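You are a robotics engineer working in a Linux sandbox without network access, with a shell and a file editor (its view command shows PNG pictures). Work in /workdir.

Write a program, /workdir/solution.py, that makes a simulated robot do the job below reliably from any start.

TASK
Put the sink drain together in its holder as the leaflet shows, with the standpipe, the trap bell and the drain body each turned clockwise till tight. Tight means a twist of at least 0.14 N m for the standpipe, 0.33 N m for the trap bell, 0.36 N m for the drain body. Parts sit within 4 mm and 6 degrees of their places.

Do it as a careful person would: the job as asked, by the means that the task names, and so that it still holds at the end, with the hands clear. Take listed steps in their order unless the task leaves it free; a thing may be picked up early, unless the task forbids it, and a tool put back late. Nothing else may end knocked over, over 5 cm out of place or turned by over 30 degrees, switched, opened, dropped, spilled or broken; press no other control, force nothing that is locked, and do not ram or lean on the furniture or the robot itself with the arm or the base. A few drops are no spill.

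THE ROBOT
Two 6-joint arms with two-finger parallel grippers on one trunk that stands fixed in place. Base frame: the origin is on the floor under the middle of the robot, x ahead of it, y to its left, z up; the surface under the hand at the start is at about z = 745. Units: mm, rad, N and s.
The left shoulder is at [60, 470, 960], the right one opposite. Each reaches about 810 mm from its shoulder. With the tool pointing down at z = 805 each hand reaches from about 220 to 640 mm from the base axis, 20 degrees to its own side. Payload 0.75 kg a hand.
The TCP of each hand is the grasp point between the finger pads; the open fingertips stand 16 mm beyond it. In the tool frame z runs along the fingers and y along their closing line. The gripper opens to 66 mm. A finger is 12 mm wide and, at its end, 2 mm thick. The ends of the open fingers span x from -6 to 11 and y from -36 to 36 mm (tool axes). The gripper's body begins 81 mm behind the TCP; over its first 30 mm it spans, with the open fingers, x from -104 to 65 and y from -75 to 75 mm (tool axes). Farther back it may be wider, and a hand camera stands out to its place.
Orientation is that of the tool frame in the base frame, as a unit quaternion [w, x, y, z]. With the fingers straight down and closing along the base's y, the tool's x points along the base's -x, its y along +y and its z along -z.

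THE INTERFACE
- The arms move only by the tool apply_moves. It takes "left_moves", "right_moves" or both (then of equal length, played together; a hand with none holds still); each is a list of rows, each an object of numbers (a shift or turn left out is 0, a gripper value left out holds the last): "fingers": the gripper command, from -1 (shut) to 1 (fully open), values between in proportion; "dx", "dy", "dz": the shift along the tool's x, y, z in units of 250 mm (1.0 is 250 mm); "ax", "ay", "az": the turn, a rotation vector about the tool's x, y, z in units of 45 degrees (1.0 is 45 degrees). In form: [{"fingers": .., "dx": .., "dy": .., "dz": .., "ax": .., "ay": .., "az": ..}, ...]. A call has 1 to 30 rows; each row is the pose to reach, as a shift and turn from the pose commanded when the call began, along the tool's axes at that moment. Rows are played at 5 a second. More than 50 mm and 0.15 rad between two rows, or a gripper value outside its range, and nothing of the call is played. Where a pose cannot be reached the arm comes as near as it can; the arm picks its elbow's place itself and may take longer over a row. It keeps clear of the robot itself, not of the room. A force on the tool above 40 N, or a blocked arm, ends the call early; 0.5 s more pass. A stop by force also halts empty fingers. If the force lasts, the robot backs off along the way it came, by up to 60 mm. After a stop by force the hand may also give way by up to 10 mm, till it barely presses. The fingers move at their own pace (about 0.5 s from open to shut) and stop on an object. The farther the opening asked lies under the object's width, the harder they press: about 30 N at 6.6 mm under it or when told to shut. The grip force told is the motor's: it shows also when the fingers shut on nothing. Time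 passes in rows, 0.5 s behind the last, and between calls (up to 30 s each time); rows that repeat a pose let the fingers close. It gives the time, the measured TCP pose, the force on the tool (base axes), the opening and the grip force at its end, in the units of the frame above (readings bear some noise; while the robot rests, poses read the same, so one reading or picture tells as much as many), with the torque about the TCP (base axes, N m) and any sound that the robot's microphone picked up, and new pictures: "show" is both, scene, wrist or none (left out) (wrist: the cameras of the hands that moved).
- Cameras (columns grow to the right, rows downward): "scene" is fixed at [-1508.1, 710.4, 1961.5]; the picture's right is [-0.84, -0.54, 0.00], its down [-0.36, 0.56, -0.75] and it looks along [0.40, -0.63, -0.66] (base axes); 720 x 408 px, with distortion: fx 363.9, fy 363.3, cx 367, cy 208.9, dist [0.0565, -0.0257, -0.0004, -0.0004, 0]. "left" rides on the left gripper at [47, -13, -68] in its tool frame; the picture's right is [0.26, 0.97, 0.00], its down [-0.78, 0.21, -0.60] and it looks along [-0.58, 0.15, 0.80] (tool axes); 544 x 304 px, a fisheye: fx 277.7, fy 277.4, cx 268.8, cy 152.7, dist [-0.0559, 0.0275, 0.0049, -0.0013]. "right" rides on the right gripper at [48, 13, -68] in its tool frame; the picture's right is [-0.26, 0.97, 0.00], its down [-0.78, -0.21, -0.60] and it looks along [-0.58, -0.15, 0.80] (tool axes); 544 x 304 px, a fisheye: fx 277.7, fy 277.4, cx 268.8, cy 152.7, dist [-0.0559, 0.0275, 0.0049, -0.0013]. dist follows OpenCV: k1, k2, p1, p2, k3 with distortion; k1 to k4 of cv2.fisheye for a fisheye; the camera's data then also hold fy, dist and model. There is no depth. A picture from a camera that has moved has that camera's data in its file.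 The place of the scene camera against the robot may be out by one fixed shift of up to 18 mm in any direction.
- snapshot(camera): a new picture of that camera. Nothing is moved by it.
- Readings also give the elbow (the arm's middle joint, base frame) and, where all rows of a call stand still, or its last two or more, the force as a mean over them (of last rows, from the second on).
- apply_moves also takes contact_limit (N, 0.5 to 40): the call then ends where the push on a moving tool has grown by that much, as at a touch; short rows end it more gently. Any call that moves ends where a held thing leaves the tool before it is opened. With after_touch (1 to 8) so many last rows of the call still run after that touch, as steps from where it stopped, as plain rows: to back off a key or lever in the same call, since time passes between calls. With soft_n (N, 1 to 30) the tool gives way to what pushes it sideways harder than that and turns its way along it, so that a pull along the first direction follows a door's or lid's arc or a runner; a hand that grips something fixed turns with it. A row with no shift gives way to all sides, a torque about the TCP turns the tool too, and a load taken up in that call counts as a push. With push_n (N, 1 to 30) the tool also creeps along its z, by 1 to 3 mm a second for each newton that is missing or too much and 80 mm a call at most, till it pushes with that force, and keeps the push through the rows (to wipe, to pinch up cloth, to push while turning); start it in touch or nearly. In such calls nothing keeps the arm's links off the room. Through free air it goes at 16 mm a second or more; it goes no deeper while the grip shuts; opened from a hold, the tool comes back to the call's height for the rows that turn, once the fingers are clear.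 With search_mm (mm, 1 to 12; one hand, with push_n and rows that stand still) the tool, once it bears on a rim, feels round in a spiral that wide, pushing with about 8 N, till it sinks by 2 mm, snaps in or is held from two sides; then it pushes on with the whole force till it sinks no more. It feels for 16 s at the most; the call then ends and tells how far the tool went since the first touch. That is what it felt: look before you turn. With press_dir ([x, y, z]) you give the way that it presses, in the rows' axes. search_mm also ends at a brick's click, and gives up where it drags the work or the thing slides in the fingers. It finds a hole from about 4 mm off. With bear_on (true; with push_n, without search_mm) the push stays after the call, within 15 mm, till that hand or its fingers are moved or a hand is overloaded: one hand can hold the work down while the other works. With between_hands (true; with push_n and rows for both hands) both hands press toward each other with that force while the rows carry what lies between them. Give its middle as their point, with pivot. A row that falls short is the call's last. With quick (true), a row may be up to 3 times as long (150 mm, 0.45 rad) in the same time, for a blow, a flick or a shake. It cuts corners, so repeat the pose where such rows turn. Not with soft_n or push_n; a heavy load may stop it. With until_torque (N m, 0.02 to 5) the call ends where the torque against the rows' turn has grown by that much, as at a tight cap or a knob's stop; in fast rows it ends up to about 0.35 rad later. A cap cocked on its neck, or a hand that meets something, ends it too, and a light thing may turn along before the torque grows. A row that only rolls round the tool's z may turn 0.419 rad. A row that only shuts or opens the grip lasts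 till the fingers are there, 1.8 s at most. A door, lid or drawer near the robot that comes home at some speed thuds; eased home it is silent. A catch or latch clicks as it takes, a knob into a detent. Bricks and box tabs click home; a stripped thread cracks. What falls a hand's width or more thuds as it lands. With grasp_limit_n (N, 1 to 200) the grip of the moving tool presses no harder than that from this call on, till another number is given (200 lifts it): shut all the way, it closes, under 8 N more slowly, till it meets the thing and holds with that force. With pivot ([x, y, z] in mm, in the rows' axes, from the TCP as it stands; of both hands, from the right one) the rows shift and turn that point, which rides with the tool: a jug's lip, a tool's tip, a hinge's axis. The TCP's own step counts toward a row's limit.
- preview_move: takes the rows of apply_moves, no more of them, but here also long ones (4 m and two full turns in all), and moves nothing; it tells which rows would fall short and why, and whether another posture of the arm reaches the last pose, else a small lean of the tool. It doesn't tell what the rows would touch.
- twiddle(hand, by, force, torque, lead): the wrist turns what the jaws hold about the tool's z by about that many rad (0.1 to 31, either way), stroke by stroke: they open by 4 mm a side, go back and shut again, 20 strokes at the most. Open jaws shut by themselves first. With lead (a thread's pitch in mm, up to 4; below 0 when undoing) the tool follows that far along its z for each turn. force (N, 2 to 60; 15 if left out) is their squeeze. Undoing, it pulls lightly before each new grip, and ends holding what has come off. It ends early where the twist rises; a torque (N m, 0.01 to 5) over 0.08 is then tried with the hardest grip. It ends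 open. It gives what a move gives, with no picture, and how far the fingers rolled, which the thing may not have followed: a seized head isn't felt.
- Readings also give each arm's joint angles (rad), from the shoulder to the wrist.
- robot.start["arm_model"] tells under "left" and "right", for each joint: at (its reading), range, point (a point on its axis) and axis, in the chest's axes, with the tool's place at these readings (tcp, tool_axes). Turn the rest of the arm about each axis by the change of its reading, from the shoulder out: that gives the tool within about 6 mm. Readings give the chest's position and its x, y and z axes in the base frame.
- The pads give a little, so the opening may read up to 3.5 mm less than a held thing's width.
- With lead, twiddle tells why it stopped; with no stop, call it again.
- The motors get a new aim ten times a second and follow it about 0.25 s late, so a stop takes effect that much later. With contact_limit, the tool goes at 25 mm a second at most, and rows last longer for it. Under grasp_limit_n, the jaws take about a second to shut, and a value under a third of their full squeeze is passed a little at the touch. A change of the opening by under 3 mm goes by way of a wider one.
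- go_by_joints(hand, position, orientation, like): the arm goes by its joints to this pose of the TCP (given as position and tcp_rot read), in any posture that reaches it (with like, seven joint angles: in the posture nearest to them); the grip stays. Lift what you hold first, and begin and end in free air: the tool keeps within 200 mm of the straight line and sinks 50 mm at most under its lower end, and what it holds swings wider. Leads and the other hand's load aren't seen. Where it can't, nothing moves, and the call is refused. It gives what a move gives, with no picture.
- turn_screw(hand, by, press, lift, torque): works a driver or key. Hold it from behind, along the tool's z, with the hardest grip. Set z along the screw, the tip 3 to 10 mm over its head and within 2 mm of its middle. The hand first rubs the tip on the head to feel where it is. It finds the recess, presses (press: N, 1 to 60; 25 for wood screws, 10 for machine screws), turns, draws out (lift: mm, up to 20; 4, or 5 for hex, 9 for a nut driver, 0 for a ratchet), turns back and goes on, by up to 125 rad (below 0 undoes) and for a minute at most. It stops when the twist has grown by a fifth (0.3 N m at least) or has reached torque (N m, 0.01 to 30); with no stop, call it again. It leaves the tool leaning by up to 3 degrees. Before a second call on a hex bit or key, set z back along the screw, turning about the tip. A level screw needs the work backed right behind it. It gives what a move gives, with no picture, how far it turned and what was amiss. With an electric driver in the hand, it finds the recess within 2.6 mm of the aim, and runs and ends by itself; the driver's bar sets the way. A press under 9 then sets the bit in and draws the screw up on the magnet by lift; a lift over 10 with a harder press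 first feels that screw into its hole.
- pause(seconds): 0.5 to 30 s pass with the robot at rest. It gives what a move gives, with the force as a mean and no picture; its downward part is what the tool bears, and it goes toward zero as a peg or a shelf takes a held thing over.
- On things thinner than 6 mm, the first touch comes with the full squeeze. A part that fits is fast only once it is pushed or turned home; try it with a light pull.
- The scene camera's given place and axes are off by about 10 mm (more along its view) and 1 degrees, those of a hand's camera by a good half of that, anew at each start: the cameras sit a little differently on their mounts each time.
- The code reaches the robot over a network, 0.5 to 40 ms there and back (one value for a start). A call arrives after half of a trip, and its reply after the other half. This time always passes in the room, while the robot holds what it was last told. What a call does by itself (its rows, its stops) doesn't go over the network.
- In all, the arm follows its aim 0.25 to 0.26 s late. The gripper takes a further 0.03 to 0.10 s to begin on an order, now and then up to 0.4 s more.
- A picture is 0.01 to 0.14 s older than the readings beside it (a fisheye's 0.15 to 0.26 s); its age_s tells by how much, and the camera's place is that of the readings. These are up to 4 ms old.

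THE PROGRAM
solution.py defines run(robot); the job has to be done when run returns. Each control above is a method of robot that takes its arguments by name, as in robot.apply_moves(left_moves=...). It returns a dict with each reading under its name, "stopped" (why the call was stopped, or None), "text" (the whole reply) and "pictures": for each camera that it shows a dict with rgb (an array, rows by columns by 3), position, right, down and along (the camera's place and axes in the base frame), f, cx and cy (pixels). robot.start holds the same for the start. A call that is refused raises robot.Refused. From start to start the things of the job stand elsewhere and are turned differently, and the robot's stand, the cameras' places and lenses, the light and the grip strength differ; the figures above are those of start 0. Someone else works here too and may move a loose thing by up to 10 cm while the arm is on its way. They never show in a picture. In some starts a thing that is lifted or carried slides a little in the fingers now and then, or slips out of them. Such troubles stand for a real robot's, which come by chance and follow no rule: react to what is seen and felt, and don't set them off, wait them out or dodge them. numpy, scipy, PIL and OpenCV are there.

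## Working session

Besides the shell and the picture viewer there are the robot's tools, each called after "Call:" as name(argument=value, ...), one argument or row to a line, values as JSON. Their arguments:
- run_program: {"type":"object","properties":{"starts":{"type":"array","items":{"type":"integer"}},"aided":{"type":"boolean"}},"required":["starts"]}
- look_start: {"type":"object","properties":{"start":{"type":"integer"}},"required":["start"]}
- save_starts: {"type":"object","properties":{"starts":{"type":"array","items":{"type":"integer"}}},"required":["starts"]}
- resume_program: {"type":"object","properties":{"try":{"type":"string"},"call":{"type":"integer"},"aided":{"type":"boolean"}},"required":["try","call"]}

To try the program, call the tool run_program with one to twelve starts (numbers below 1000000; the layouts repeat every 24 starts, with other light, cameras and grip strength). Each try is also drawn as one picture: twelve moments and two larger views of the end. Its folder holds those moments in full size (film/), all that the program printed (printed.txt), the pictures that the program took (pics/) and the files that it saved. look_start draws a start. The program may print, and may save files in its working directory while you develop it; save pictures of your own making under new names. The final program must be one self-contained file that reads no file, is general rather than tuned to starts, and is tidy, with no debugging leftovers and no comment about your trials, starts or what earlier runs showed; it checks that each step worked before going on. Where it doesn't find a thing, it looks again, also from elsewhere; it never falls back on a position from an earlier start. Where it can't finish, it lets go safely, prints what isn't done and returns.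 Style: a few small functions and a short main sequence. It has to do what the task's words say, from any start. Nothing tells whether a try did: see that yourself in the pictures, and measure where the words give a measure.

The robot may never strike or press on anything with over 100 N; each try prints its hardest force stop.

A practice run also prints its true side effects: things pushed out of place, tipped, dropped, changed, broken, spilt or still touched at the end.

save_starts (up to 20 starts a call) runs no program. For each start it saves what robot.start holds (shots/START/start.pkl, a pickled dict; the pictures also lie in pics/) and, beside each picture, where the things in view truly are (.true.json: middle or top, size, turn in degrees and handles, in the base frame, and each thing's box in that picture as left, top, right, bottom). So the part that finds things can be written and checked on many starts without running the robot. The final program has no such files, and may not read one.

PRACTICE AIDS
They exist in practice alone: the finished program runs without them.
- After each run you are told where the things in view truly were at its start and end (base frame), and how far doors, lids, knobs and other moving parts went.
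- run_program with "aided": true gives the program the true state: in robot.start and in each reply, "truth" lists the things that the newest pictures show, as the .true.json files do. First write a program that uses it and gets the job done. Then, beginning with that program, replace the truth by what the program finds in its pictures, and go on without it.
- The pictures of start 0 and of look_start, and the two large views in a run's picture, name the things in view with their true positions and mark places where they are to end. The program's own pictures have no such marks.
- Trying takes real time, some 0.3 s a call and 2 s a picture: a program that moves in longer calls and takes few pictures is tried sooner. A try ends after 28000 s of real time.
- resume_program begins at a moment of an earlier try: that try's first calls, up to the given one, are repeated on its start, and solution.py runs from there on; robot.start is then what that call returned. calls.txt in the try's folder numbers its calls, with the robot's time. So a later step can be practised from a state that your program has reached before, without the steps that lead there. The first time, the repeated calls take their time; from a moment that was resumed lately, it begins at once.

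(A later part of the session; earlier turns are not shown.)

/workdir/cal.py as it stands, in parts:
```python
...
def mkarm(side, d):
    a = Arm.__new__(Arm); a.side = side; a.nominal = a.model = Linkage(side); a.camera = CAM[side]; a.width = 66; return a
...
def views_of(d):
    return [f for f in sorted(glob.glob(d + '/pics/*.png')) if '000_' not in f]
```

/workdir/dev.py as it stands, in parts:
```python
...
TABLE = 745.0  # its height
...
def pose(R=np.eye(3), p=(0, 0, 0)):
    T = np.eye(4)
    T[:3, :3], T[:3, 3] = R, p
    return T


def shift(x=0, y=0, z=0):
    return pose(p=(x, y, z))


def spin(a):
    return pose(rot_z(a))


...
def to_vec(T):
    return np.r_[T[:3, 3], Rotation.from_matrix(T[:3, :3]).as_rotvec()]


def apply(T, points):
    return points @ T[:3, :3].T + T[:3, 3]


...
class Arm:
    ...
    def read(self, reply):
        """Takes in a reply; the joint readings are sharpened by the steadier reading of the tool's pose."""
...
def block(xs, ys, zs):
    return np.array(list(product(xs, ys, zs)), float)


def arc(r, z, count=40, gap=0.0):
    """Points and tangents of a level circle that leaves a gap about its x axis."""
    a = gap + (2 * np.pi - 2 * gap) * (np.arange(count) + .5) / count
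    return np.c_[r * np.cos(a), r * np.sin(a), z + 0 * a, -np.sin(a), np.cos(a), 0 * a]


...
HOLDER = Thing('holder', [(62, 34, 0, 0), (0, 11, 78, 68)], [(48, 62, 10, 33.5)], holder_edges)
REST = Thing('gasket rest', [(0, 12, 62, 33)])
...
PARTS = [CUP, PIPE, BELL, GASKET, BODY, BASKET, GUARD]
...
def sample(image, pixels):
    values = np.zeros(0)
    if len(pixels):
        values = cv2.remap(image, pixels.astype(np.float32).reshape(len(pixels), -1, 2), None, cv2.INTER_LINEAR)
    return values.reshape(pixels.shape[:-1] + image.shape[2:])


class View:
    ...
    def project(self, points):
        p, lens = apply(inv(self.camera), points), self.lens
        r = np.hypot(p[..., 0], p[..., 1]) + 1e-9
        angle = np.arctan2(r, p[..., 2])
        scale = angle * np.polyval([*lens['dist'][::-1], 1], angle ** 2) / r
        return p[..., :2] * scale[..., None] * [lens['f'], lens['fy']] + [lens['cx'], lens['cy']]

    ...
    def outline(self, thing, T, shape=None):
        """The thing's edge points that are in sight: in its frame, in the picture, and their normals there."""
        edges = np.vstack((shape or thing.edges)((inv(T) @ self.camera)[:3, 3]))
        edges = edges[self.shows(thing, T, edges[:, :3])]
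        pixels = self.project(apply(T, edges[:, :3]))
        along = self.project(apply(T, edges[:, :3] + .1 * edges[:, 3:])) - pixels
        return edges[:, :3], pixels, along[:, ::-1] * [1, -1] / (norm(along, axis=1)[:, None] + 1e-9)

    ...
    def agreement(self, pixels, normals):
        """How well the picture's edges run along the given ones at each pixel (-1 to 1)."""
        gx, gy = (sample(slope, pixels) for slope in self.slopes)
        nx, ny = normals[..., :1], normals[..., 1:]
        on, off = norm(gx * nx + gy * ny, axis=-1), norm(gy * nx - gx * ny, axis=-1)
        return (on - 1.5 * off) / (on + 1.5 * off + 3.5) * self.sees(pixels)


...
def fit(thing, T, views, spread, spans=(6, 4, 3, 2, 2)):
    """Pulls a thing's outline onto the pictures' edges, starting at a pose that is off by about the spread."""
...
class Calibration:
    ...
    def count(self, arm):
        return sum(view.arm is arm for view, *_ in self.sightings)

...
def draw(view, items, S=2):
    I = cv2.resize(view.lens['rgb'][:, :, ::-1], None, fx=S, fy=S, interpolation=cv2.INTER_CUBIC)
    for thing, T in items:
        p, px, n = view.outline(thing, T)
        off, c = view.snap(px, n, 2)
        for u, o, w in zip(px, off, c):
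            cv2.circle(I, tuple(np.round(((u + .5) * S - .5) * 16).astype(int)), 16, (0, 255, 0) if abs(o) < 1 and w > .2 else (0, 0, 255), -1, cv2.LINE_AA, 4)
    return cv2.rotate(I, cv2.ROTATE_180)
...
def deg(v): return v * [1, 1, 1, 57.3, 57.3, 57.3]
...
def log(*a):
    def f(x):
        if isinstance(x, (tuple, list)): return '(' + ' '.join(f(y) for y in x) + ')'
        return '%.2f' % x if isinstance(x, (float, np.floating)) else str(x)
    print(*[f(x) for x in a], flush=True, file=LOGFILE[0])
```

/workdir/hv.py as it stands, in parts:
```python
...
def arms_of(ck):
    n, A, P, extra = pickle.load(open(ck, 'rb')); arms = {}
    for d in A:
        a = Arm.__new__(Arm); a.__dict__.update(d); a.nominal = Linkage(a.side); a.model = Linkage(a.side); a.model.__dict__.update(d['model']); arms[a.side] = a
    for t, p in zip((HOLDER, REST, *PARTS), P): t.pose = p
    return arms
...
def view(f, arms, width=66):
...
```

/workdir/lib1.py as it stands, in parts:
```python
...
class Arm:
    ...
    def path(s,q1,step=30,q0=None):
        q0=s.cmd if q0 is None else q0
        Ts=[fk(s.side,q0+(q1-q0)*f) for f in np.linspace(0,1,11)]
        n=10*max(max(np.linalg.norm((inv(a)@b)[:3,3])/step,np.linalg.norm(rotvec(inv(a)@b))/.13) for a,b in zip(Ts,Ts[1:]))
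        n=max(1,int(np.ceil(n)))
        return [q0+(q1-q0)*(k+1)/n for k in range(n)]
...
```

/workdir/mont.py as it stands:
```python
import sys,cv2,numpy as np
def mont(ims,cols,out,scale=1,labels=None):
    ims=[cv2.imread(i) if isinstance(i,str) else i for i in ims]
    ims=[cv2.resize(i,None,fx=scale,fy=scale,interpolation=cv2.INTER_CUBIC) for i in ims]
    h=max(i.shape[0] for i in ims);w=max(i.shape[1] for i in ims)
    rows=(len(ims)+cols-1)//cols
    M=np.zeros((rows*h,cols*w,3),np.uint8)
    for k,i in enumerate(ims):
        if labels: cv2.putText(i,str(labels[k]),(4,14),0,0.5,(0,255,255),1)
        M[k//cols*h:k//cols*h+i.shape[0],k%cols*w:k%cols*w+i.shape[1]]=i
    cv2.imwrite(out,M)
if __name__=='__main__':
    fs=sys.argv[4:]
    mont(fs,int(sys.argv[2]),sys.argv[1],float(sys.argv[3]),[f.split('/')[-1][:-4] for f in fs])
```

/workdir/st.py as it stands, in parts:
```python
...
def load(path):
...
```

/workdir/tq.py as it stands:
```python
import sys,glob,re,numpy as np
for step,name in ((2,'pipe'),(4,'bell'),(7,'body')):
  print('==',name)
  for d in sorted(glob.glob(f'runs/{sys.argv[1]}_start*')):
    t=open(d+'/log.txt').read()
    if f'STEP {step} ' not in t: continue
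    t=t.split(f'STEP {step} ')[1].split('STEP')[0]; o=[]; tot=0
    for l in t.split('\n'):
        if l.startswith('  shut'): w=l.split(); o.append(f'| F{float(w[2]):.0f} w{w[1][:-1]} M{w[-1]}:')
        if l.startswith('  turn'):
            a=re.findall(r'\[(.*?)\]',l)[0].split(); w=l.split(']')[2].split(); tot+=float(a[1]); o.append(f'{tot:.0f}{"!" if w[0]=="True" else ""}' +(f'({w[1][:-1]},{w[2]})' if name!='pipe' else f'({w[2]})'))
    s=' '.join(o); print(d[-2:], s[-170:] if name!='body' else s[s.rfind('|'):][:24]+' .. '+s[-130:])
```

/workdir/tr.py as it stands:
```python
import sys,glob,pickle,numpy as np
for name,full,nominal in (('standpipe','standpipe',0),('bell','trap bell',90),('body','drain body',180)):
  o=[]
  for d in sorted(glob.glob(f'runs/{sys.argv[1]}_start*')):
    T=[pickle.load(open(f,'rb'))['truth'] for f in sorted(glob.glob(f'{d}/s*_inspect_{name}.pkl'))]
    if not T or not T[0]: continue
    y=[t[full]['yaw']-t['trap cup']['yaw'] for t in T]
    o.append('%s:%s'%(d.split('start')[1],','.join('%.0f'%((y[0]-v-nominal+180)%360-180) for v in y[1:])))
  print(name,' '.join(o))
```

```bash
cd /workdir; cat cal.py; cat /tmp/o.py; cat hv.py; cat src/y_dev.py src/z_log.py; cat build.py mk.sh; ls runs | tail -30
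```

```text
"""replays calibration offline from a run's pics"""
from hv import *
import sys
class R:
    class Refused(Exception): pass
def mkarm(side, d):
    a = Arm.__new__(Arm); a.side = side; a.nominal = a.model = Linkage(side); a.camera = CAM[side]; a.width = 66; return a
CAM = {s: a.camera for s, a in arms_of(glob.glob('runs/038_start72/ck_0_*')[0]).items()}
def views_of(d):
    return [f for f in sorted(glob.glob(d + '/pics/*.png')) if '000_' not in f]
import sys; sys.path.insert(0,'/workdir')
from cal import *
d='runs/038_start73'; arms={s:mkarm(s,d) for s in ('left','right')}
for t in (HOLDER,REST,*PARTS): t.pose=None
guess=shift(540,-60,TABLE)@spin(-np.pi/2); tiles=[]
for f in views_of(d)[10:]:
    view_=v=view(f,arms); reach=70
    grid = np.mgrid[-reach:reach + 1:4, -reach:reach + 1:4, 0:1].reshape(3, -1).T
    ring = v.project(apply(guess, arc(55, 33.5, 16, .5)[:, :3]) + grid[:, None])
    r, g, b = np.moveaxis(sample(v.image, ring), -1, 0)
    wooden = ((r > 1.35 * b + 10) & (g > 1.15 * b) & (r > .98 * g)).mean(1)
    grid, fits = grid[wooden > max(.4, wooden.max() - .3)], []
    for height in (-15, 0, 15):
        points, _, normals = v.outline(HOLDER, shift(*grid.mean(0)) @ guess)
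        toward = v.camera[:3, 3] - guess[:3, 3] - grid
        moves = grid + toward * height / toward[:, 2:]
        score = v.agreement(v.project(apply(guess, points) + moves[:, None]), normals).sum(1)
        T = shift(*moves[score.argmax()]) @ guess
        fits.append(fit(HOLDER, T, [v], [30, 30, 30, .1, .1, .1], spans=(10, 8, 6, 5, 4, 3, 3, 2, 2)))
    print(f[-13:-10],len(grid),' | '.join('q%.2f n%d %s'%(x.quality,x.count,deg(to_vec(inv(guess)@x.pose)).round(0)) for x in fits))
    tiles.append(draw(v,[(HOLDER,max(fits,key=lambda f:f.quality).pose)],1))
cv2.imwrite('v/a.png',np.vstack([np.hstack(tiles[i:i+3]) for i in (0,3,6,9)]))
"""rebuilds near/held views of a run from pics + log + checkpoints"""
import re, glob, json, pickle, os, time, numpy as np, cv2
import dev
from dev import *
LOGFILE[0] = open('/dev/null', 'w')
import lay; LAY = lay.layouts()
def arms_of(ck):
    n, A, P, extra = pickle.load(open(ck, 'rb')); arms = {}
    for d in A:
        a = Arm.__new__(Arm); a.__dict__.update(d); a.nominal = Linkage(a.side); a.model = Linkage(a.side); a.model.__dict__.update(d['model']); arms[a.side] = a
    for t, p in zip((HOLDER, REST, *PARTS), P): t.pose = p
    return arms
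def matches(d):
    if not os.path.exists(d + '/match.json'):
        small = lambda I: cv2.resize(I, (68, 38), interpolation=cv2.INTER_AREA).astype(float).ravel()
        P = [f for f in sorted(glob.glob(d + '/pics/*.png')) if 'scene' not in f]; S = np.array([small(cv2.imread(f)) for f in P]); M = {'near': [], 'held': []}
        for j in sorted(glob.glob(d + '/d*_*.jpg')):
            kind = os.path.basename(j).split('_')[1]
            if kind in M: M[kind].append(P[norm(S - small(cv2.imread(j)[::-1, ::-1].copy()), axis=1).argmin()])
        json.dump(M, open(d + '/match.json', 'w'))
    return json.load(open(d + '/match.json'))
def view(f, arms, width=66):
    side = f.split('_')[-1][:-4]
    lens = json.load(open(f[:-4] + '.json')); lens['rgb'] = cv2.imread(f)[:, :, ::-1].copy(); a = arms[side]
    T = camera_pose(lens) @ inv(a.camera)
    q = a.nominal.inverse(T, 606)
    if q is None:
        q = min((least_squares(lambda q: to_vec(inv(T) @ a.nominal.forward(q)) * [1, 1, 1, 200, 200, 200], [s * -.8, .8, .8, 0, 1, r]) for s in (1, -1) for r in (-1.5, 0, 1.5)), key=lambda r: r.cost).x
    a.q = a.goal = q; a.width = width
    return View(a, lens)
def cases(run, name, kind='held', starts=None):
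    """yields (start, k, part, views, guess, truth(xy centre, foot z), true yaw, true tilt, logged estimate error)"""
    part = [p for p in PARTS if p.name.endswith(name)][0]
    for d in sorted(glob.glob(f'/workdir/runs/{run}_start*')):
        s = int(d.split('start')[1])
        if starts and s not in starts: continue
        step = None; k = 0; prev = []; M = matches(d)[kind]; at = -1
        for l in open(d + '/log.txt'):
            if l.startswith('STEP'): step = l.split()[1]
            at += l.startswith(f'  {kind} ')
            if l.startswith('PLAN'):
                lean = rad(180 - float(re.findall(r'\[(.*?)\]', l)[1].split()[0])); k = 0; prev = []
            if l.startswith(f'  {kind} {part.name}') and 'ERR' in l:
                arms = arms_of(glob.glob(f'{d}/ck_{step}_*.pkl')[0]); n = int(l.split('#')[1]); part.pose = None
                est = np.array(re.search(r'\[(.*?)\]', l).group(1).split(), float) + HOLDER.pose[:3, 3]
                err = np.array(re.search(r'ERR \[(.*?)\]', l).group(1).split(), float)
                yerr = float(re.search(r'yaw (\S+)', l).group(1)); tilt = float(re.search(r'truetilt (\S+)', l).group(1))
                if kind == 'near':
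                    prev.append(view(M[at], arms, part.grip.opening if prev else 66))
                    yield s, k, part, prev[:], shift(*(est - err)), est - err, rad(LAY[s % 24][part.name]['yaw'] + 90) + yaw_of(HOLDER.pose), tilt, err
                else:
                    width = float(re.search(r'\) (\S+) \[', l).group(1))
                    own = view(M[2 * at], arms, width); tool = own.arm.tool; across = view(M[2 * at + 1], arms); across.cover(tool, width)
                    G = [tool @ inv(grasp(part.grip, h, lean, side)) for h in rad(part.grip.headings) for side in ((1, -1) if part.grip.radius else (0,))]
                    guess = min(G, key=lambda T: norm(T[:2, 3] - est[:2]) + 10 * abs(wrap(yaw_of(T) - yaw_of(HOLDER.pose))))
                    if k: guess = tool @ held
                    delta = np.array(re.findall(r'\[(.*?)\]', l)[1].split(), float) / [1, 1, 1, 57.3, 57.3, 57.3]; logged = guess @ from_vec(delta)
                    held = inv(tool) @ (logged if float(re.search(r'\((\d\.\d\d) ', l).group(1)) > .55 else guess)
                    own.tool = tool; yerr = yaw_of(logged) - rad(yerr)
                    yield s, k, part, [own, anchored(across)], guess, est - err, yerr, tilt, err
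                k += 1
def miss(part, T, true):
    mid = apply(T, np.array([0, 0, part.bulk[0][1] / 2])); low = apply(T, part.hull)[:, 2].min()
    return np.r_[mid[:2], low] - true
def surveys(runs=('027', '035')):
    """yields (start, views, true poses by name); HOLDER.pose is set"""
    import sv
    for run in runs:
        for d in sorted(glob.glob(f'/workdir/runs/{run}_start*')):
            s = int(d.split('start')[1])
            if run == '027':
                views, arms, T = sv.load(s); views = views[:6]; HOLDER.pose = T['holder']
            else:
                arms = arms_of(glob.glob(f'{d}/ck_0_*.pkl')[0])
                P = [f for f in sorted(glob.glob(d + '/pics/*.png')) if '000_' not in f]; n = open(d + '/log.txt').read().count('\nholder ') + 1
                views = [view(f, arms) for f in P[n:n + 6]]
                W = HOLDER.pose @ inv(shift(*sv.HOLD[s % 24], TABLE) @ spin(-np.pi / 2)); T = {}
                for name, t in lay.layouts()[s % 24].items():
                    Q = pose(rot_z(rad(t['yaw'])), t['centre'][:2] + [t['foot_top_z'][0]]); T[name] = W @ (Q @ shift(-14) if name == 'trap cup' else Q)
            for p in (REST, *PARTS): p.pose = None
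            yield s, views, T
def draw(view, items, S=2):
    I = cv2.resize(view.lens['rgb'][:, :, ::-1], None, fx=S, fy=S, interpolation=cv2.INTER_CUBIC)
    for thing, T in items:
        p, px, n = view.outline(thing, T)
        off, c = view.snap(px, n, 2)
        for u, o, w in zip(px, off, c):
            cv2.circle(I, tuple(np.round(((u + .5) * S - .5) * 16).astype(int)), 16, (0, 255, 0) if abs(o) < 1 and w > .2 else (0, 0, 255), -1, cv2.LINE_AA, 4)
    return cv2.rotate(I, cv2.ROTATE_180)
DEV = dict(pic=0, robot=None, arms=None)
def show(tag, views, *items):
    for view in views:
        DEV['pic'] += 1
        name = 'd%03d_%s_%s' % (DEV['pic'], tag.replace(' ', '_'), view.arm.side[0])
        cv2.imwrite(name + '.jpg', draw(view, items), [1, 85])
        if hasattr(view, 'call'):
            DEV.setdefault('shown', []).append((name, view.call, view.arm.side, view.camera, np.packbits(view.free), [(t.name, T) for t, T in items], {t.name: t.pose for t in known()}))
def deg(v): return v * [1, 1, 1, 57.3, 57.3, 57.3]
def truth(reply, *parts):
    return [(t['name'][-4:], t['centre'], t['yaw'], t['tilt'], t['foot_top_z'][0]) for t in reply.get('truth', []) if t['name'] in [p.name for p in parts]]
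class Counting:
    def __init__(s, robot): s.r = robot; s.n = 0; s.start = robot.start; s.Refused = robot.Refused; DEV['robot'] = s; TRUTH.update({t['name']: t for t in robot.start.get('truth') or []})
    def __getattr__(s, k):
        f = getattr(s.r, k)
        def g(**kw):
            s.n += 1
            o = f(**kw)
            for t in o.get('truth') or []: TRUTH[t['name']] = t
            for l in o['text'].split('\n'):
                if any(w in l for w in ('sound', 'heard', 'click', 'thud', 'crack')): log('SOUND', s.n, l)
            return o
        return g
def checkpoint(tag, arms, **extra):
    r = arms[0].robot
    A = [dict({k: v for k, v in a.__dict__.items() if k not in ('robot', 'reply', 'model', 'nominal')}, model=a.model.__dict__) for a in arms]
    log('CHECKPOINT', tag, r.n)
    pickle.dump((r.n, A, [t.pose for t in (HOLDER, REST, *PARTS)], dict(extra, tag=tag, W=DEV.get('W'))), open('ck_%s_%d.pkl' % (tag.replace(' ', '_'), r.n), 'wb'))
def restore(robot):
    robot.n, A, P, extra = pickle.loads(bytes.fromhex(CKPT))
    arms = []
    for d in A:
        a = Arm.__new__(Arm); a.load = a.held = a.grip = None; a.__dict__.update(d); a.robot = robot; a.nominal = Linkage(a.side)
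        a.model = Linkage(a.side); a.model.__dict__.update(d['model']); a.reply = robot.start; arms.append(a)
    for t, p in zip((HOLDER, REST, *PARTS), P): t.pose = p
    if extra.get('W') is not None: DEV['W'] = extra['W']
    return arms, extra
_look = Arm.look
def _counted_look(self):
    v = _look(self); v.call = getattr(self.robot, 'n', 0); return v
Arm.look = _counted_look
TRUTH = {}
Thing.period = property(lambda s: 2 * np.pi / s.folds)
def true_pose(part):
    t = TRUTH.get(part.name)
    if t is None or 'W' not in DEV: return None
    T = pose(rot_z(rad(t['yaw'])), t['centre'][:2] + [t['foot_top_z'][0]])
    return DEV['W'] @ (T @ shift(-14) if part is CUP else T), t['tilt']
def note(tag, part, T, found=None, *more):
    if T is None: return log(' ', tag, part.name, 'NONE', TRUTH.get(part.name, {}).get('centre'))
    tp = true_pose(part); e = ''
    if tp:
        y = np.degrees((yaw_of(T) - yaw_of(tp[0]) + part.period / 2) % part.period - part.period / 2)
        e = 'ERR %s yaw %.1f truetilt %s' % (np.round(T[:3, 3] - tp[0][:3, 3], 1), y if part.key else 0, tp[1])
    log(' ', tag, part.name, T[:3, 3] - HOLDER.pose[:3, 3], 'tilt', np.degrees(tilt_of(T)), (found.quality, found.count) if found else '', *more, e, '#%d' % DEV['robot'].n)
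def peek(arm):
    if not DEV.get('peek'): return ''
    arm.robot.snapshot(camera=arm.side)
    return [(n[-4:], TRUTH[n]['yaw'], TRUTH[n]['tilt'], TRUTH[n]['foot_top_z'][0]) for n in DEV['peek'] if n in TRUTH]
def align():
    if 'valve plate' in TRUTH and HOLDER.pose is not None:
        c = TRUTH['valve plate']['centre']
        DEV['W'] = HOLDER.pose @ inv(shift(c[0] + 79, c[1] + 505, TABLE) @ spin(-np.pi / 2))
def stash(tag, views, *parts):
    DEV['pic'] += 1
    V = [dict(side=v.arm.side, q=v.q, camera=v.camera, free=np.packbits(v.free), lens={k: v.lens[k] for k in ('rgb', 'f', 'fy', 'cx', 'cy', 'dist')}) for v in views]
    pickle.dump(dict(views=V, last={t.name: t.last for t in PARTS}, poses={t.name: t.pose for t in (HOLDER, REST, *PARTS)}, parts=[p.name for p in parts], W=DEV.get('W'), truth=dict(TRUTH),
                     arms=[(a.side, a.model.__dict__, a.camera) for a in {v.arm for v in views}]),
                open('s%03d_%s_%s.pkl' % (DEV['pic'], tag, parts[0].name.split()[-1]), 'wb'))
import pickle
np.set_printoptions(precision=2, suppress=True, linewidth=170, legacy='1.25')
LOGFILE = [None]
def log(*a):
    def f(x):
        if isinstance(x, (tuple, list)): return '(' + ' '.join(f(y) for y in x) + ')'
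        return '%.2f' % x if isinstance(x, (float, np.floating)) else str(x)
    print(*[f(x) for x in a], flush=True, file=LOGFILE[0])
import re,glob
s=''.join(open(f).read() for f in sorted(glob.glob('src/[a-x]_*.py')))+open('final.py').read()
s=s.replace(', peek(arm))',')')
out=[l for l in s.split('\n') if not re.match(r'\s*(log|note|show|stash)\(',l) and 'DEVONLY' not in l]
open('solution.py','w').write('\n'.join(out))
import solution
print(len(out),'lines; longest',max(map(len,out)))
#!/bin/bash
cd /workdir; cat src/[a-z]_*.py > dev.py; cat dev.py $1 > solution.py
if [ -n "$2" ]; then python3 -c "print('CKPT=%r'%open('$2','rb').read().hex())" >> solution.py; else echo "CKPT=None" >> solution.py; fi
python3 -c "import solution"
033_start34
033_start35
033_start6
034_start6
035_start48
035_start49
035_start50
035_start51
035_start52
035_start53
035_start54
035_start55
035_start56
035_start57
035_start58
035_start59
036_start52
037_start48
038_start72
038_start73
038_start74
038_start75
038_start76
038_start77
038_start78
038_start79
038_start80
038_start81
038_start82
038_start83
```

```bash
cd /workdir; cat runs/038_start73/log.txt | cut -c1-170; python3 /tmp/o.py; python3 tr.py 038; python3 tq.py 038 | cut -c1-200 | head -80
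```

```text
holder left (0.90 182 [47.51 46.98 -2.27  0.13  1.61  0.16])
holder left (0.94 182 [ 3.19 -2.84 -2.82 -0.34 -0.57 -0.59])
holder left (0.85 176 [-0.83 -0.63  0.32 -0.08 -0.25  0.02])
holder left (0.90 169 [-0.51  0.43  0.79  0.08  0.   -0.06])
holder left (0.85 166 [-0.41  0.9   0.21 -0.14  0.2   0.15])
holder left (0.87 172 [ 0.09  0.14  0.43 -0.14 -0.06  0.2 ])
holder left (0.93 188 [-0.02  0.8   0.05  0.29  0.09  0.08])
holder left (0.92 188 [ 0.38  0.76 -0.1   0.25  0.33  0.22])
holder left (0.83 184 [-0.3  -0.24  0.24  0.16 -0.22 -0.07])
holder left (0.94 179 [-0.16 -0.03 -0.43  0.07 -0.11 -0.1 ])
holder right None
holder right None
holder right None
holder right None
holder right None
holder right None
holder right None
holder right None
holder right None
holder right None
holder right None
holder right (0.73 152 [ -4.99  -4.85 -15.43   0.06  -2.78   4.05])
holder right (0.72 158 [ 0.37  1.56 -0.26 -0.15 -1.78  0.09])
holder right None
Traceback (most recent call last):
  File "solution.py", line 1423, in run
    calibrate(arms); align()
    ~~~~~~~~~^^^^^^
  File "solution.py", line 783, in calibrate
    raise Failure(f'the {arm.side} hand does not find the holder')
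<run_path>.Failure: the right hand does not find the holder

036 80 q0.44 n178 [ 26.  -1. -13.  -1.  -3.  -1.] | q0.47 n150 [ 16. -21.  -1.  -6.  -2.   3.] | q0.51 n157 [ 27. -22.  19.   2.  -6.   1.]
039 77 q0.61 n127 [ 14. -13.  -8.   6.  -2.  -5.] | q0.68 n127 [ 23. -23.   1.   9.  -3.  -1.] | q0.48 n125 [ 32. -32.  15.  -2.  -1.  -1.]
041 79 q0.79 n169 [ 10.   9. -11.   0.  -3.   3.] | q0.78 n169 [ 10.   9. -11.   0.  -3.   3.] | q0.49 n145 [18. -3.  6.  6. -1.  1.]
044 100 q0.73 n124 [ 10.  -2. -16.  -0.  -1.   3.] | q0.49 n119 [18. -8. -8.  8.  3.  2.] | q0.53 n106 [ 15. -16.  17.  -1.  10.   3.]
046 150 q0.48 n165 [  9.  -1. -14.  -0.   5.   3.] | q0.51 n165 [  9.   1. -14.   2.   5.   3.] | q0.59 n159 [16. -5. 10. -1. -2.  2.]
049 89 q0.51 n172 [  6.  -6. -16.   7.   2.  -1.] | q0.43 n162 [ 10. -27. -10.   2.   0.   4.] | q0.48 n157 [ 27. -40.   9.   1.  -2.   3.]
051 70 q0.46 n158 [ 15.   2. -12.  -7.  -4.  -3.] | q0.46 n157 [14. -2. -2.  7.  5.  0.] | q0.41 n146 [  8. -12.   9.   2.   4.  -0.]
054 84 q0.45 n178 [ 12.   2. -10.  -7.  -1.   2.] | q0.42 n166 [ 9. -7.  6.  3.  3.  3.] | q0.45 n173 [ 10. -15.  10.   5.   2.   5.]
057 87 q0.81 n166 [ 12.   5. -10.   1.  -3.   3.] | q0.52 n163 [10. -2. -4. -2.  1.  1.] | q0.60 n159 [12.  5.  3.  5. -6.  3.]
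059 83 q0.46 n163 [11. -7. -8.  1.  4.  3.] | q0.47 n166 [10. -1. -9.  9.  4.  2.] | q0.53 n147 [ -3. -27.  19.  -2.   4.   2.]
062 96 q0.47 n143 [ 19.   1. -13.   2.  -2.   3.] | q0.52 n148 [16. -1. -8.  1.  5.  5.] | q0.45 n130 [36.  7. 14. -1.  0.  1.]
064 104 q0.72 n151 [  1.  -5. -15.   0.  -3.   3.] | q0.45 n142 [13. -1. -9. -1.  3.  0.] | q0.45 n125 [44.  1. 19.  4. -4.  3.]
067 99 q0.74 n145 [  5.   1. -12.   0.  -4.   3.] | q0.55 n142 [11.  3. -8. -4.  3. -0.] | q0.45 n132 [23.  1. 12. -1. -4.  4.]
069 89 q0.35 n146 [  9.  -7. -22.   2.   3.  -4.] | q0.49 n136 [29. -9.  9.  2. -4.  3.] | q0.35 n127 [ 41. -10.  17.   2.  -1.   1.]
standpipe 72:0 74:0 75:0 76:2 77:0 78:1 79:0 80:1 81:0 82:1 83:0
bell 72:-2,0 74:-6,0 75:-2,-1 76:-5,0 78:-3,1 79:-4,1 80:-2,0 81:-5,-1 82:-4,0 83:-2,0
body 72:5 74:6 75:8 76:6 78:5 79:5 80:6 81:6 82:7 83:4
== pipe
72 .5 M0.05: 1075(0.14) | F31 w30.8 M-0.01: 1078(0.20) 1081(0.25) 1085(0.25) 1088(0.60) 1092(0.53) | F31 w31.4 M0.01: 1096(-0.02) 1100(0.18) 1103(0.31) 1106(0.62) 1110(0.54)
74 .6 M-0.01: 1074(0.23) | F22 w31.1 M0.02: 1078(0.15) 1082(0.21) 1085(0.25) 1089(0.35) 1093(0.30) | F23 w32.1 M-0.00: 1097(0.10) 1101(0.04) 1104(0.30) 1107(0.49) 1111(0.31)
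75 .7 M-0.08: 1074(0.13) | F33 w30.6 M-0.01: 1078(0.12) 1082(0.11) 1086(0.09) 1089(0.35) 1093(0.33) | F33 w31.5 M0.09: 1097(0.04) 1100(0.19) 1104(0.28) 1107(0.36) 1112(0.39)
76 1.3 M-0.00: 1074(0.16) | F26 w31.6 M0.02: 1077(0.18) 1082(0.08) 1086(0.15) 1089(0.24) 1093(0.20) | F26 w31.8 M0.01: 1096(0.23) 1100(0.28) 1104(0.20) 1108(0.16) 1112(0.09)
77 1.8 M-0.04: 1074(0.15) | F21 w30.8 M0.04: 1077(0.15) 1081(0.17) 1085(0.19) 1089(0.32) 1093(0.20) | F21 w31.8 M0.01: 1097(0.02) 1101(0.04) 1104(0.18) 1108(0.34) 1112(0.33)
78 .7 M-0.00: 1074(0.24) | F33 w31.4 M-0.03: 1077(0.28) 1080(0.57) 1084(0.55) 1089(0.47) 1093(0.32) | F33 w30.2 M0.01: 1094(0.72) 1098(0.60) 1103(0.59) 1107(0.56) 1112(0.18)
79 4 M-0.05: 1074(0.13) | F33 w31.8 M-0.06: 1077(0.24) 1081(0.20) 1085(0.22) 1088(0.44) 1093(0.26) | F33 w31.0 M-0.05: 1095(0.51) 1099(0.56) 1103(0.41) 1108(0.36) 1112(0.30)
80 31.9 M0.01: 1075(0.16) | F29 w31.3 M0.02: 1078(0.14) 1082(0.18) 1085(0.20) 1089(0.19) 1093(0.43) | F29 w31.3 M0.01: 1097(0.05) 1099(0.30) 1102(0.51) 1107(0.53) 1111(0.49)
81 6 M-0.03: 1074(0.27) | F33 w30.6 M-0.05: 1077(0.11) 1081(0.16) 1083(0.58) 1088(0.45) 1092(0.33) | F33 w30.9 M-0.01: 1095(0.18) 1098(0.41) 1101(0.64) 1106(0.52) 1110(0.48)
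82  M-0.02: 1074(0.09) | F32 w31.7 M-0.01: 1077(0.22) 1082(0.15) 1085(0.24) 1089(0.21) 1094(0.13) | F32 w31.0 M-0.01: 1096(0.40) 1100(0.37) 1104(0.29) 1109(0.23) 1113(-0.01)
83 0 M-0.02: 1074(0.20) | F32 w31.2 M-0.04: 1078(0.11) 1081(0.19) 1085(0.20) 1089(0.22) 1092(0.31) | F33 w31.9 M-0.03: 1095(0.38) 1099(0.30) 1103(0.25) 1108(0.09) 1111(0.28)
== bell
72 | F31 w56.4 M-0.03: 89(56.4,0.35) | F31 w5.5 M0.27: 92(5.5,0.44) 95(6.6,0.52) 99(7.4,0.54) 103(8.2,0.62)
74 | F23 w56.0 M0.02: 89(54.9,0.28) | F23 w5.1 M0.07: 92(5.8,0.35) 95(5.8,0.40) 100(6.1,0.38) 103(7.2,0.44) 107(8.1,0.41) 111(9.5,0.46) 115(10.5,0.50) 119(11.6,0.63)
75 | F33 w55.3 M-0.02: 89(55.3,0.20) | F33 w4.8 M0.08: 92(5.2,0.21) 96(5.9,0.41) 99(6.5,0.52) 103(7.9,0.71)
76 | F26 w56.7 M0.01: 89(56.7,0.41) | F26 w5.1 M0.22: 92(5.1,0.36) 96(6.0,0.45) 100(6.7,0.48) 104(8.2,0.50) 107(9.0,0.53) 111(10.1,0.71)
78 | F33 w55.3 M-0.05: 89(55.3,0.41) | F33 w5.0 M0.18: 92(5.0,0.34) 95(5.4,0.49) 99(6.5,0.53) 103(7.1,0.58) 107(8.0,0.68)
79 | F32 w55.9 M-0.01: 89(55.9,0.21) | F33 w4.5 M-0.01: 92(5.1,0.32) 96(5.2,0.35) 99(5.7,0.53) 102(6.4,0.60) 107(7.6,0.59) 110(8.5,0.68)
80 | F29 w56.6 M-0.01: 89(56.6,0.31) | F29 w5.2 M-0.09: 93(5.1,0.04) 96(5.3,0.32) 99(5.6,0.57) 103(6.3,0.53) 107(7.6,0.59) 110(8.8,0.66)
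81 | F33 w55.8 M0.00: 89(55.4,0.32) | F33 w4.8 M-0.05: 92(4.8,0.14) 95(5.1,0.34) 99(5.2,0.42) 103(6.1,0.57) 106(6.7,0.57) 111(7.9,0.57)
82 | F32 w56.6 M-0.05: 89(56.2,0.37) | F32 w5.0 M0.09: 92(5.1,0.26) 95(5.6,0.45) 99(6.4,0.53) 103(7.5,0.56) 106(8.4,0.63)
83 | F32 w56.3 M-0.03: 88(56.3,0.35) | F32 w4.7 M0.02: 91(4.7,0.34) 94(4.8,0.41) 98(5.7,0.46) 102(6.8,0.56) 106(8.0,0.64)
== body
72 | F31 w11.6 M0.09: 168(1 .. 11.5,0.13) 177(11.5,0.17) 180(11.5,0.14) 183(11.5,0.08) 186(11.5,0.22) 188(11.5,0.33) 192(11.7,0.45) 195(12.7,0.54) 199(13.1,0.61)
74 | F24 w12.9 M-0.00: 191( .. 12.9,0.24) 194(13.0,0.26) 197(13.4,0.26) 200(13.6,0.30) 204(14.0,0.43) 207(14.8,0.46) 211(15.7,0.51) 215(16.9,0.53) 218(17.7,0.61)
75 | F33 w11.6 M-0.04: 168( .. ,-0.08) 186(11.6,-0.14) 189(11.6,-0.12) 192(11.6,-0.01) 194(11.6,0.14) 197(11.8,0.32) 200(12.6,0.52) 204(13.5,0.58) 208(14.9,0.61)
76 | F26 w12.8 M-0.02: 168( .. 12.8,0.04) 185(12.8,0.07) 188(12.5,0.21) 191(12.7,0.27) 194(13.5,0.37) 198(13.6,0.23) 202(14.3,0.29) 206(15.0,0.42) 209(15.6,0.61)
78 | F33 w12.5 M-0.02: 168( .. 12.5,0.09) 180(12.5,0.07) 183(12.5,0.06) 185(12.5,0.22) 188(12.5,0.34) 191(13.0,0.34) 196(13.2,0.36) 199(13.9,0.48) 203(14.2,0.62)
79 | F33 w12.3 M-0.01: 168( .. 12.3,0.11) 182(12.3,0.12) 185(12.3,0.23) 188(12.4,0.39) 192(13.1,0.41) 195(13.6,0.39) 200(14.4,0.38) 203(15.2,0.41) 207(15.6,0.64)
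80 | F29 w12.7 M-0.02: 168( .. 2.6,0.03) 180(12.6,-0.00) 182(12.6,0.05) 185(12.6,0.13) 188(12.7,0.24) 191(12.8,0.37) 195(13.1,0.27) 198(13.5,0.49) 202(14.5,0.62)
81 | F34 w12.5 M-0.02: 168( .. .5,-0.03) 183(12.5,-0.01) 186(12.5,0.09) 188(12.5,0.31) 191(13.1,0.37) 196(13.7,0.36) 200(14.7,0.41) 203(15.3,0.58) 207(16.1,0.66)
82 | F32 w11.8 M-0.02: 168( .. 11.8,0.14) 188(11.8,0.23) 191(12.1,0.34) 195(12.8,0.41) 199(13.9,0.41) 202(14.6,0.40) 207(15.4,0.43) 210(16.4,0.47) 214(17.6,0.62)
83 | F33 w11.4 M0.15: 181(1 .. ,0.12) 171(11.6,0.08) 174(11.6,0.13) 178(11.6,0.03) 180(11.2,0.18) | F33 w11.4 M0.15: 181(11.4,0.42) 185(11.8,0.58) 188(12.6,0.64)
```

```bash
cd /workdir; cat > /tmp/p.py <<'E'
import sys; sys.path.insert(0,'/workdir')
from cal import *
import pickle
# regression set of calibration pictures: (file, expected pose as the nominal arm sees it, true holder pose)
S=[]
for run in ('031','033','035','038'):
  for d in sorted(glob.glob(f'runs/{run}_start*')):
    ck=glob.glob(f'{d}/ck_0_*.pkl')
    if not ck: continue
    try: arms=arms_of(ck[0])
    except Exception as e: print(d,e); continue
    H=HOLDER.pose.copy()
    for t in (HOLDER,REST,*PARTS): t.pose=None
    nom={s:mkarm(s,d) for s in arms}
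    for s in nom: nom[s].camera=arms[s].camera
    n=open(d+'/log.txt').read().count('\nholder ')+1
    P=views_of(d)[:n]
    for f in P[0:1]+P[10:11]+P[3:20:4]:
        a,b=view(f,arms),view(f,nom)
        S.append((f,b.camera@inv(a.camera)@H,H))
pickle.dump(S,open('/tmp/hold.pkl','wb')); print(len(S))
E=np.array([deg(to_vec(inv(H)@T)) for f,T,H in S]); print(E.std(0),abs(E).max(0))
E
python3 /tmp/p.py; python3 mont.py v/a.png 3 1 runs/038_start73/pics/0{36,46,49,51,54,59}_right.png
```

```text
329
[11.8   7.86  7.55  2.08  1.65  3.58] [40.69 23.36 19.85  5.38  4.71  9.93]
```

View /workdir/v/a.png

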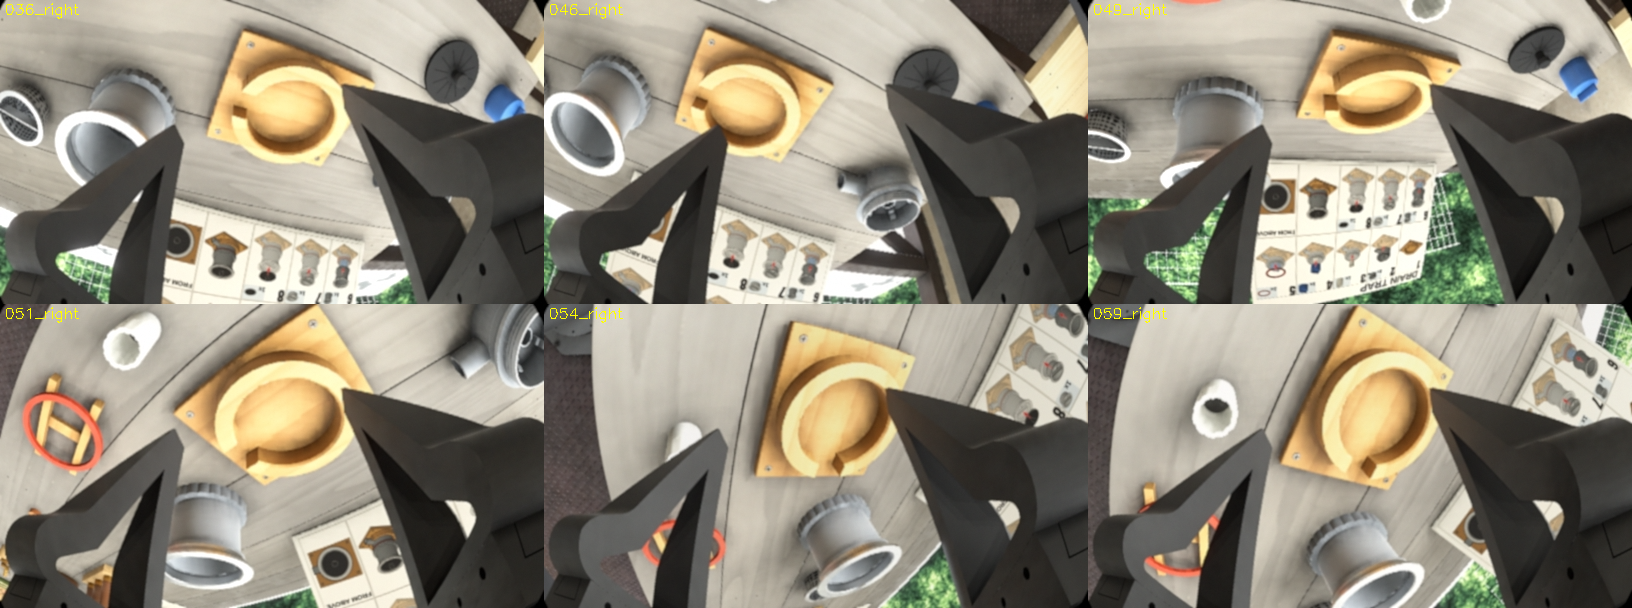

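```bash
cd /workdir; cat > /tmp/q.py <<'E'
import sys; sys.path.insert(0,'/workdir')
from cal import *
import pickle, time
def spot2(view, guess, reach):
    grid = block(range(-reach, reach + 1, 4), range(-reach, reach + 1, 4), [0])
    wood = np.vstack([arc(r, z, 12, .5)[:, :3] for r, z in ((30, 12), (55, 33.5), (66, 11))])
    r, g, b = np.moveaxis(sample(view.image, view.project(apply(guess, wood) + grid[:, None])), -1, 0)
    wooden = ((r > 1.2 * b + 10) & (g > 1.1 * b) & (r > .96 * g)).mean(1)
    grid, tries = grid[wooden > max(.3, wooden.max() - .35)], []
    toward = view.camera[:3, 3] - guess[:3, 3] - grid
    for height, turn in product(range(-24, 25, 8), rad([-7, -3.5, 0, 3.5, 7])) if len(grid) else ():
        T, moves = guess @ spin(turn), grid + toward * height / toward[:, 2:]
        points, _, normals = view.outline(HOLDER, shift(*grid.mean(0)) @ T)
        score = view.agreement(view.project(apply(T, points) + moves[:, None]), normals).sum(1)
        tries.append((score.max(), shift(*moves[score.argmax()]) @ T))
    fits = [fit(HOLDER, T, [view], [30, 30, 30, .1, .1, .1], spans)
            for _, T in sorted(tries, key=lambda item: -item[0])[:3] for spans in ((10, 8, 6, 5, 4, 3, 3, 2, 2), (5, 4, 4, 3, 3, 2, 2))]
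    return max((f for f in fits if f.count > 90 and f.quality > .65), key=lambda f: f.quality, default=None)
S=pickle.load(open('/tmp/hold.pkl','rb'))
for t in (HOLDER,REST,*PARTS): t.pose=None
part=int(sys.argv[1])
H73=shift(540,-60,TABLE)@spin(-np.pi/2)
S=[(f,None,H73) for f in views_of('runs/038_start73')[10:]]+S
cams={}
res=[];tm=[0,0]
for f,T,H in S[part::2]:
    d=f.split('/pics')[0]
    if d not in cams:
        ck=glob.glob(f'{d}/ck_0_*.pkl')
        cams[d]={s:mkarm(s,d) for s in ('left','right')}
        if ck:
            for s,a in arms_of(ck[0]).items(): cams[d][s].camera=a.camera
            for t in (HOLDER,REST,*PARTS): t.pose=None
    v=view(f,cams[d]); o=[]
    for k,fn in enumerate((spot_holder,spot2)):
        t0=time.process_time(); x=fn(v,H,70); tm[k]+=time.process_time()-t0
        o.append((0,0,0) if x is None else (x.quality,)+((0,0) if T is None else (norm(to_vec(inv(T)@x.pose)[:3]),57.3*norm(to_vec(inv(T)@x.pose)[3:]))))
    res.append(o)
    if T is None or any(q==0 or e>6 or a>2.5 for q,e,a in o): print(f[5:],np.round(o,2).tolist(),'' if T is None else deg(to_vec(inv(H)@T)).round(0))
res=np.array(res); print(len(res),(res[:,:,0]>0).mean(0),np.array(tm)/len(res))
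E
(python3 /tmp/q.py 0 > /tmp/q0.txt 2>&1 & python3 /tmp/q.py 1 > /tmp/q1.txt 2>&1; wait); cat /tmp/q0.txt /tmp/q1.txt
```

```text
038_start73/pics/036_right.png [[0.0, 0.0, 0.0], [0.78, 0.0, 0.0]] 
038_start73/pics/041_right.png [[0.79, 0.0, 0.0], [0.79, 0.0, 0.0]] 
038_start73/pics/046_right.png [[0.0, 0.0, 0.0], [0.88, 0.0, 0.0]] 
038_start73/pics/051_right.png [[0.0, 0.0, 0.0], [0.86, 0.0, 0.0]] 
038_start73/pics/057_right.png [[0.81, 0.0, 0.0], [0.81, 0.0, 0.0]] 
038_start73/pics/062_right.png [[0.0, 0.0, 0.0], [0.85, 0.0, 0.0]] 
038_start73/pics/067_right.png [[0.74, 0.0, 0.0], [0.76, 0.0, 0.0]] 
031_start6/pics/007_left.png [[0, 0, 0], [0, 0, 0]] [-21.  -1.  -0.  -4.   0.   5.]
031_start7/pics/035_right.png [[0.0, 0.0, 0.0], [0.65, 1.35, 0.22]] [-15.  10. -10.  -1.   3.  -4.]
033_start24/pics/008_left.png [[0.0, 0.0, 0.0], [0.83, 0.58, 0.26]] [-2.  7. -5.  1.  1.  0.]
033_start24/pics/060_right.png [[0.0, 0.0, 0.0], [0.85, 2.47, 0.67]] [-4. -3.  4. -2.  2. -2.]
033_start25/pics/036_right.png [[0.0, 0.0, 0.0], [0.78, 0.64, 0.27]] [ 1. -4. -9. -0. -2.  3.]
033_start3/pics/026_left.png [[0.65, 0.98, 4.99], [0.85, 1.61, 0.34]] [14. 23.  1.  2.  3. -9.]
035_start54/pics/008_left.png [[0, 0, 0], [0, 0, 0]] [-20.   3.  -6.  -3.   1.   4.]
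035_start58/pics/039_right.png [[0.0, 0.0, 0.0], [0.84, 1.7, 0.32]] [ -6.  14. -13.  -1.   1.  -3.]
035_start58/pics/059_right.png [[0.0, 0.0, 0.0], [0.94, 1.74, 0.41]] [  6.  13. -13.  -2.   1.  -2.]
038_start72/pics/038_right.png [[0.0, 0.0, 0.0], [0.66, 1.02, 0.24]] [-3.  6.  0. -1.  1. -4.]
038_start74/pics/035_right.png [[0, 0, 0], [0, 0, 0]] [-19.  -4.   2.   3.   0.   8.]
038_start79/pics/008_left.png [[0.0, 0.0, 0.0], [0.83, 0.6, 0.12]] [15. 16. -3.  2. -1. -2.]
038_start79/pics/015_left.png [[0.0, 0.0, 0.0], [0.82, 0.87, 0.52]] [15. 18. -3.  3. -1. -2.]
038_start81/pics/039_right.png [[0.0, 0.0, 0.0], [0.85, 1.48, 0.31]] [ 10.  11. -12.  -4.   2.  -6.]
172 [0.9  0.98] [0.11 0.87]
038_start73/pics/039_right.png [[0.68, 0.0, 0.0], [0.81, 0.0, 0.0]] 
038_start73/pics/044_right.png [[0.73, 0.0, 0.0], [0.75, 0.0, 0.0]] 
038_start73/pics/049_right.png [[0.0, 0.0, 0.0], [0.85, 0.0, 0.0]] 
038_start73/pics/054_right.png [[0.0, 0.0, 0.0], [0.83, 0.0, 0.0]] 
038_start73/pics/059_right.png [[0.0, 0.0, 0.0], [0.88, 0.0, 0.0]] 
038_start73/pics/064_right.png [[0.72, 0.0, 0.0], [0.72, 0.0, 0.0]] 
038_start73/pics/069_right.png [[0.0, 0.0, 0.0], [0.78, 0.0, 0.0]] 
031_start3/pics/015_left.png [[0.0, 0.0, 0.0], [0.89, 1.71, 0.22]] [  5. -13. -15.   5.   1.  -8.]
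033_start25/pics/039_right.png [[0.0, 0.0, 0.0], [0.79, 0.91, 0.25]] [ -2. -10. -13.  -0.  -2.   4.]
033_start3/pics/015_left.png [[0.0, 0.0, 0.0], [0.89, 1.52, 0.2]] [  5. -13. -16.   5.   1.  -8.]
033_start32/pics/016_left.png [[0.0, 0.0, 0.0], [0.76, 0.94, 0.26]] [ -9.  -8. -16.   1.   3.  -2.]
033_start6/pics/007_left.png [[0, 0, 0], [0, 0, 0]] [-21.  -2.  -0.  -4.   0.   5.]
035_start58/pics/036_right.png [[0.0, 0.0, 0.0], [0.78, 0.52, 0.2]] [ -9.  11. -13.  -1.   1.  -2.]
038_start72/pics/035_right.png [[0, 0, 0], [0, 0, 0]] [-7.  1. -0. -1.  1. -4.]
038_start74/pics/059_right.png [[0, 0, 0], [0, 0, 0]] [-8. -7. -5.  3. -0.  8.]
038_start78/pics/008_left.png [[0, 0, 0], [0, 0, 0]] [-16.  -3.  -9.  -4.   1.   4.]
038_start81/pics/050_right.png [[0.0, 0.0, 0.0], [0.89, 0.54, 0.09]] [ 10.  -2. -16.  -5.   2.  -6.]
038_start83/pics/035_right.png [[0.65, 1.48, 0.21], [0.0, 0.0, 0.0]] [-7. -3.  0.  0.  0.  1.]
171 [0.92 0.97] [0.1  0.85]
```

```bash
cd /workdir; cat > /tmp/r.py <<'E'
exec(open('/tmp/q.py').read().split("S=pickle")[0].replace("f.count > 90 and f.quality > .65","True"))
S=pickle.load(open('/tmp/hold.pkl','rb')); tiles=[]
for t in (HOLDER,REST,*PARTS): t.pose=None
for f,T,H in S:
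    if not any(k in f for k in ('031_start6/pics/007','035_start54/pics/008','038_start74/pics/035','038_start74/pics/059','038_start72/pics/035','038_start78/pics/008')): continue
    d=f.split('/pics')[0]; A={s:mkarm(s,d) for s in ('left','right')}
    for s,a in arms_of(glob.glob(f'{d}/ck_0_*.pkl')[0]).items(): A[s].camera=a.camera
    for t in (HOLDER,REST,*PARTS): t.pose=None
    v=view(f,A); x=spot2(v,H,70); y=fit(HOLDER,T,[v],[30,30,30,.1,.1,.1],(3,3,2,2))
    print(f,x.quality,x.count,deg(to_vec(inv(T)@x.pose)),y.quality,y.count)
    tiles.append(draw(v,[(HOLDER,x.pose)],1))
cv2.imwrite('v/a.png',np.vstack([np.hstack(tiles[i:i+3]) for i in (0,3)]))
E
python3 /tmp/r.py
```

```text
runs/031_start6/pics/007_left.png 0.9130434782608695 69 [ 1.12  0.39 -0.97  0.42 -0.32  0.14] 0.927536231884058 69
runs/035_start54/pics/008_left.png 0.891563641719329 78 [ 0.96 -0.15 -0.22  0.03 -0.35 -0.08] 0.8797145202944551 79
runs/038_start72/pics/035_right.png 0.5852367535233498 160 [ 0.33  0.15 -0.17 -0.03 -0.05  0.03] 0.5726061135530471 160
runs/038_start74/pics/035_right.png 0.6473132142957473 151 [ 0.08  0.4  -0.43  0.18  0.06  0.12] 0.644995557864507 150
runs/038_start74/pics/059_right.png 0.541418753673405 158 [ 0.6   1.92  0.12  0.25  0.11 -0.36] 0.5492157134038832 158
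runs/038_start78/pics/008_left.png 0.8869594005776233 61 [ 2.02  2.62 -1.09  0.78  0.37  0.26] 0.9010983052353064 60
```

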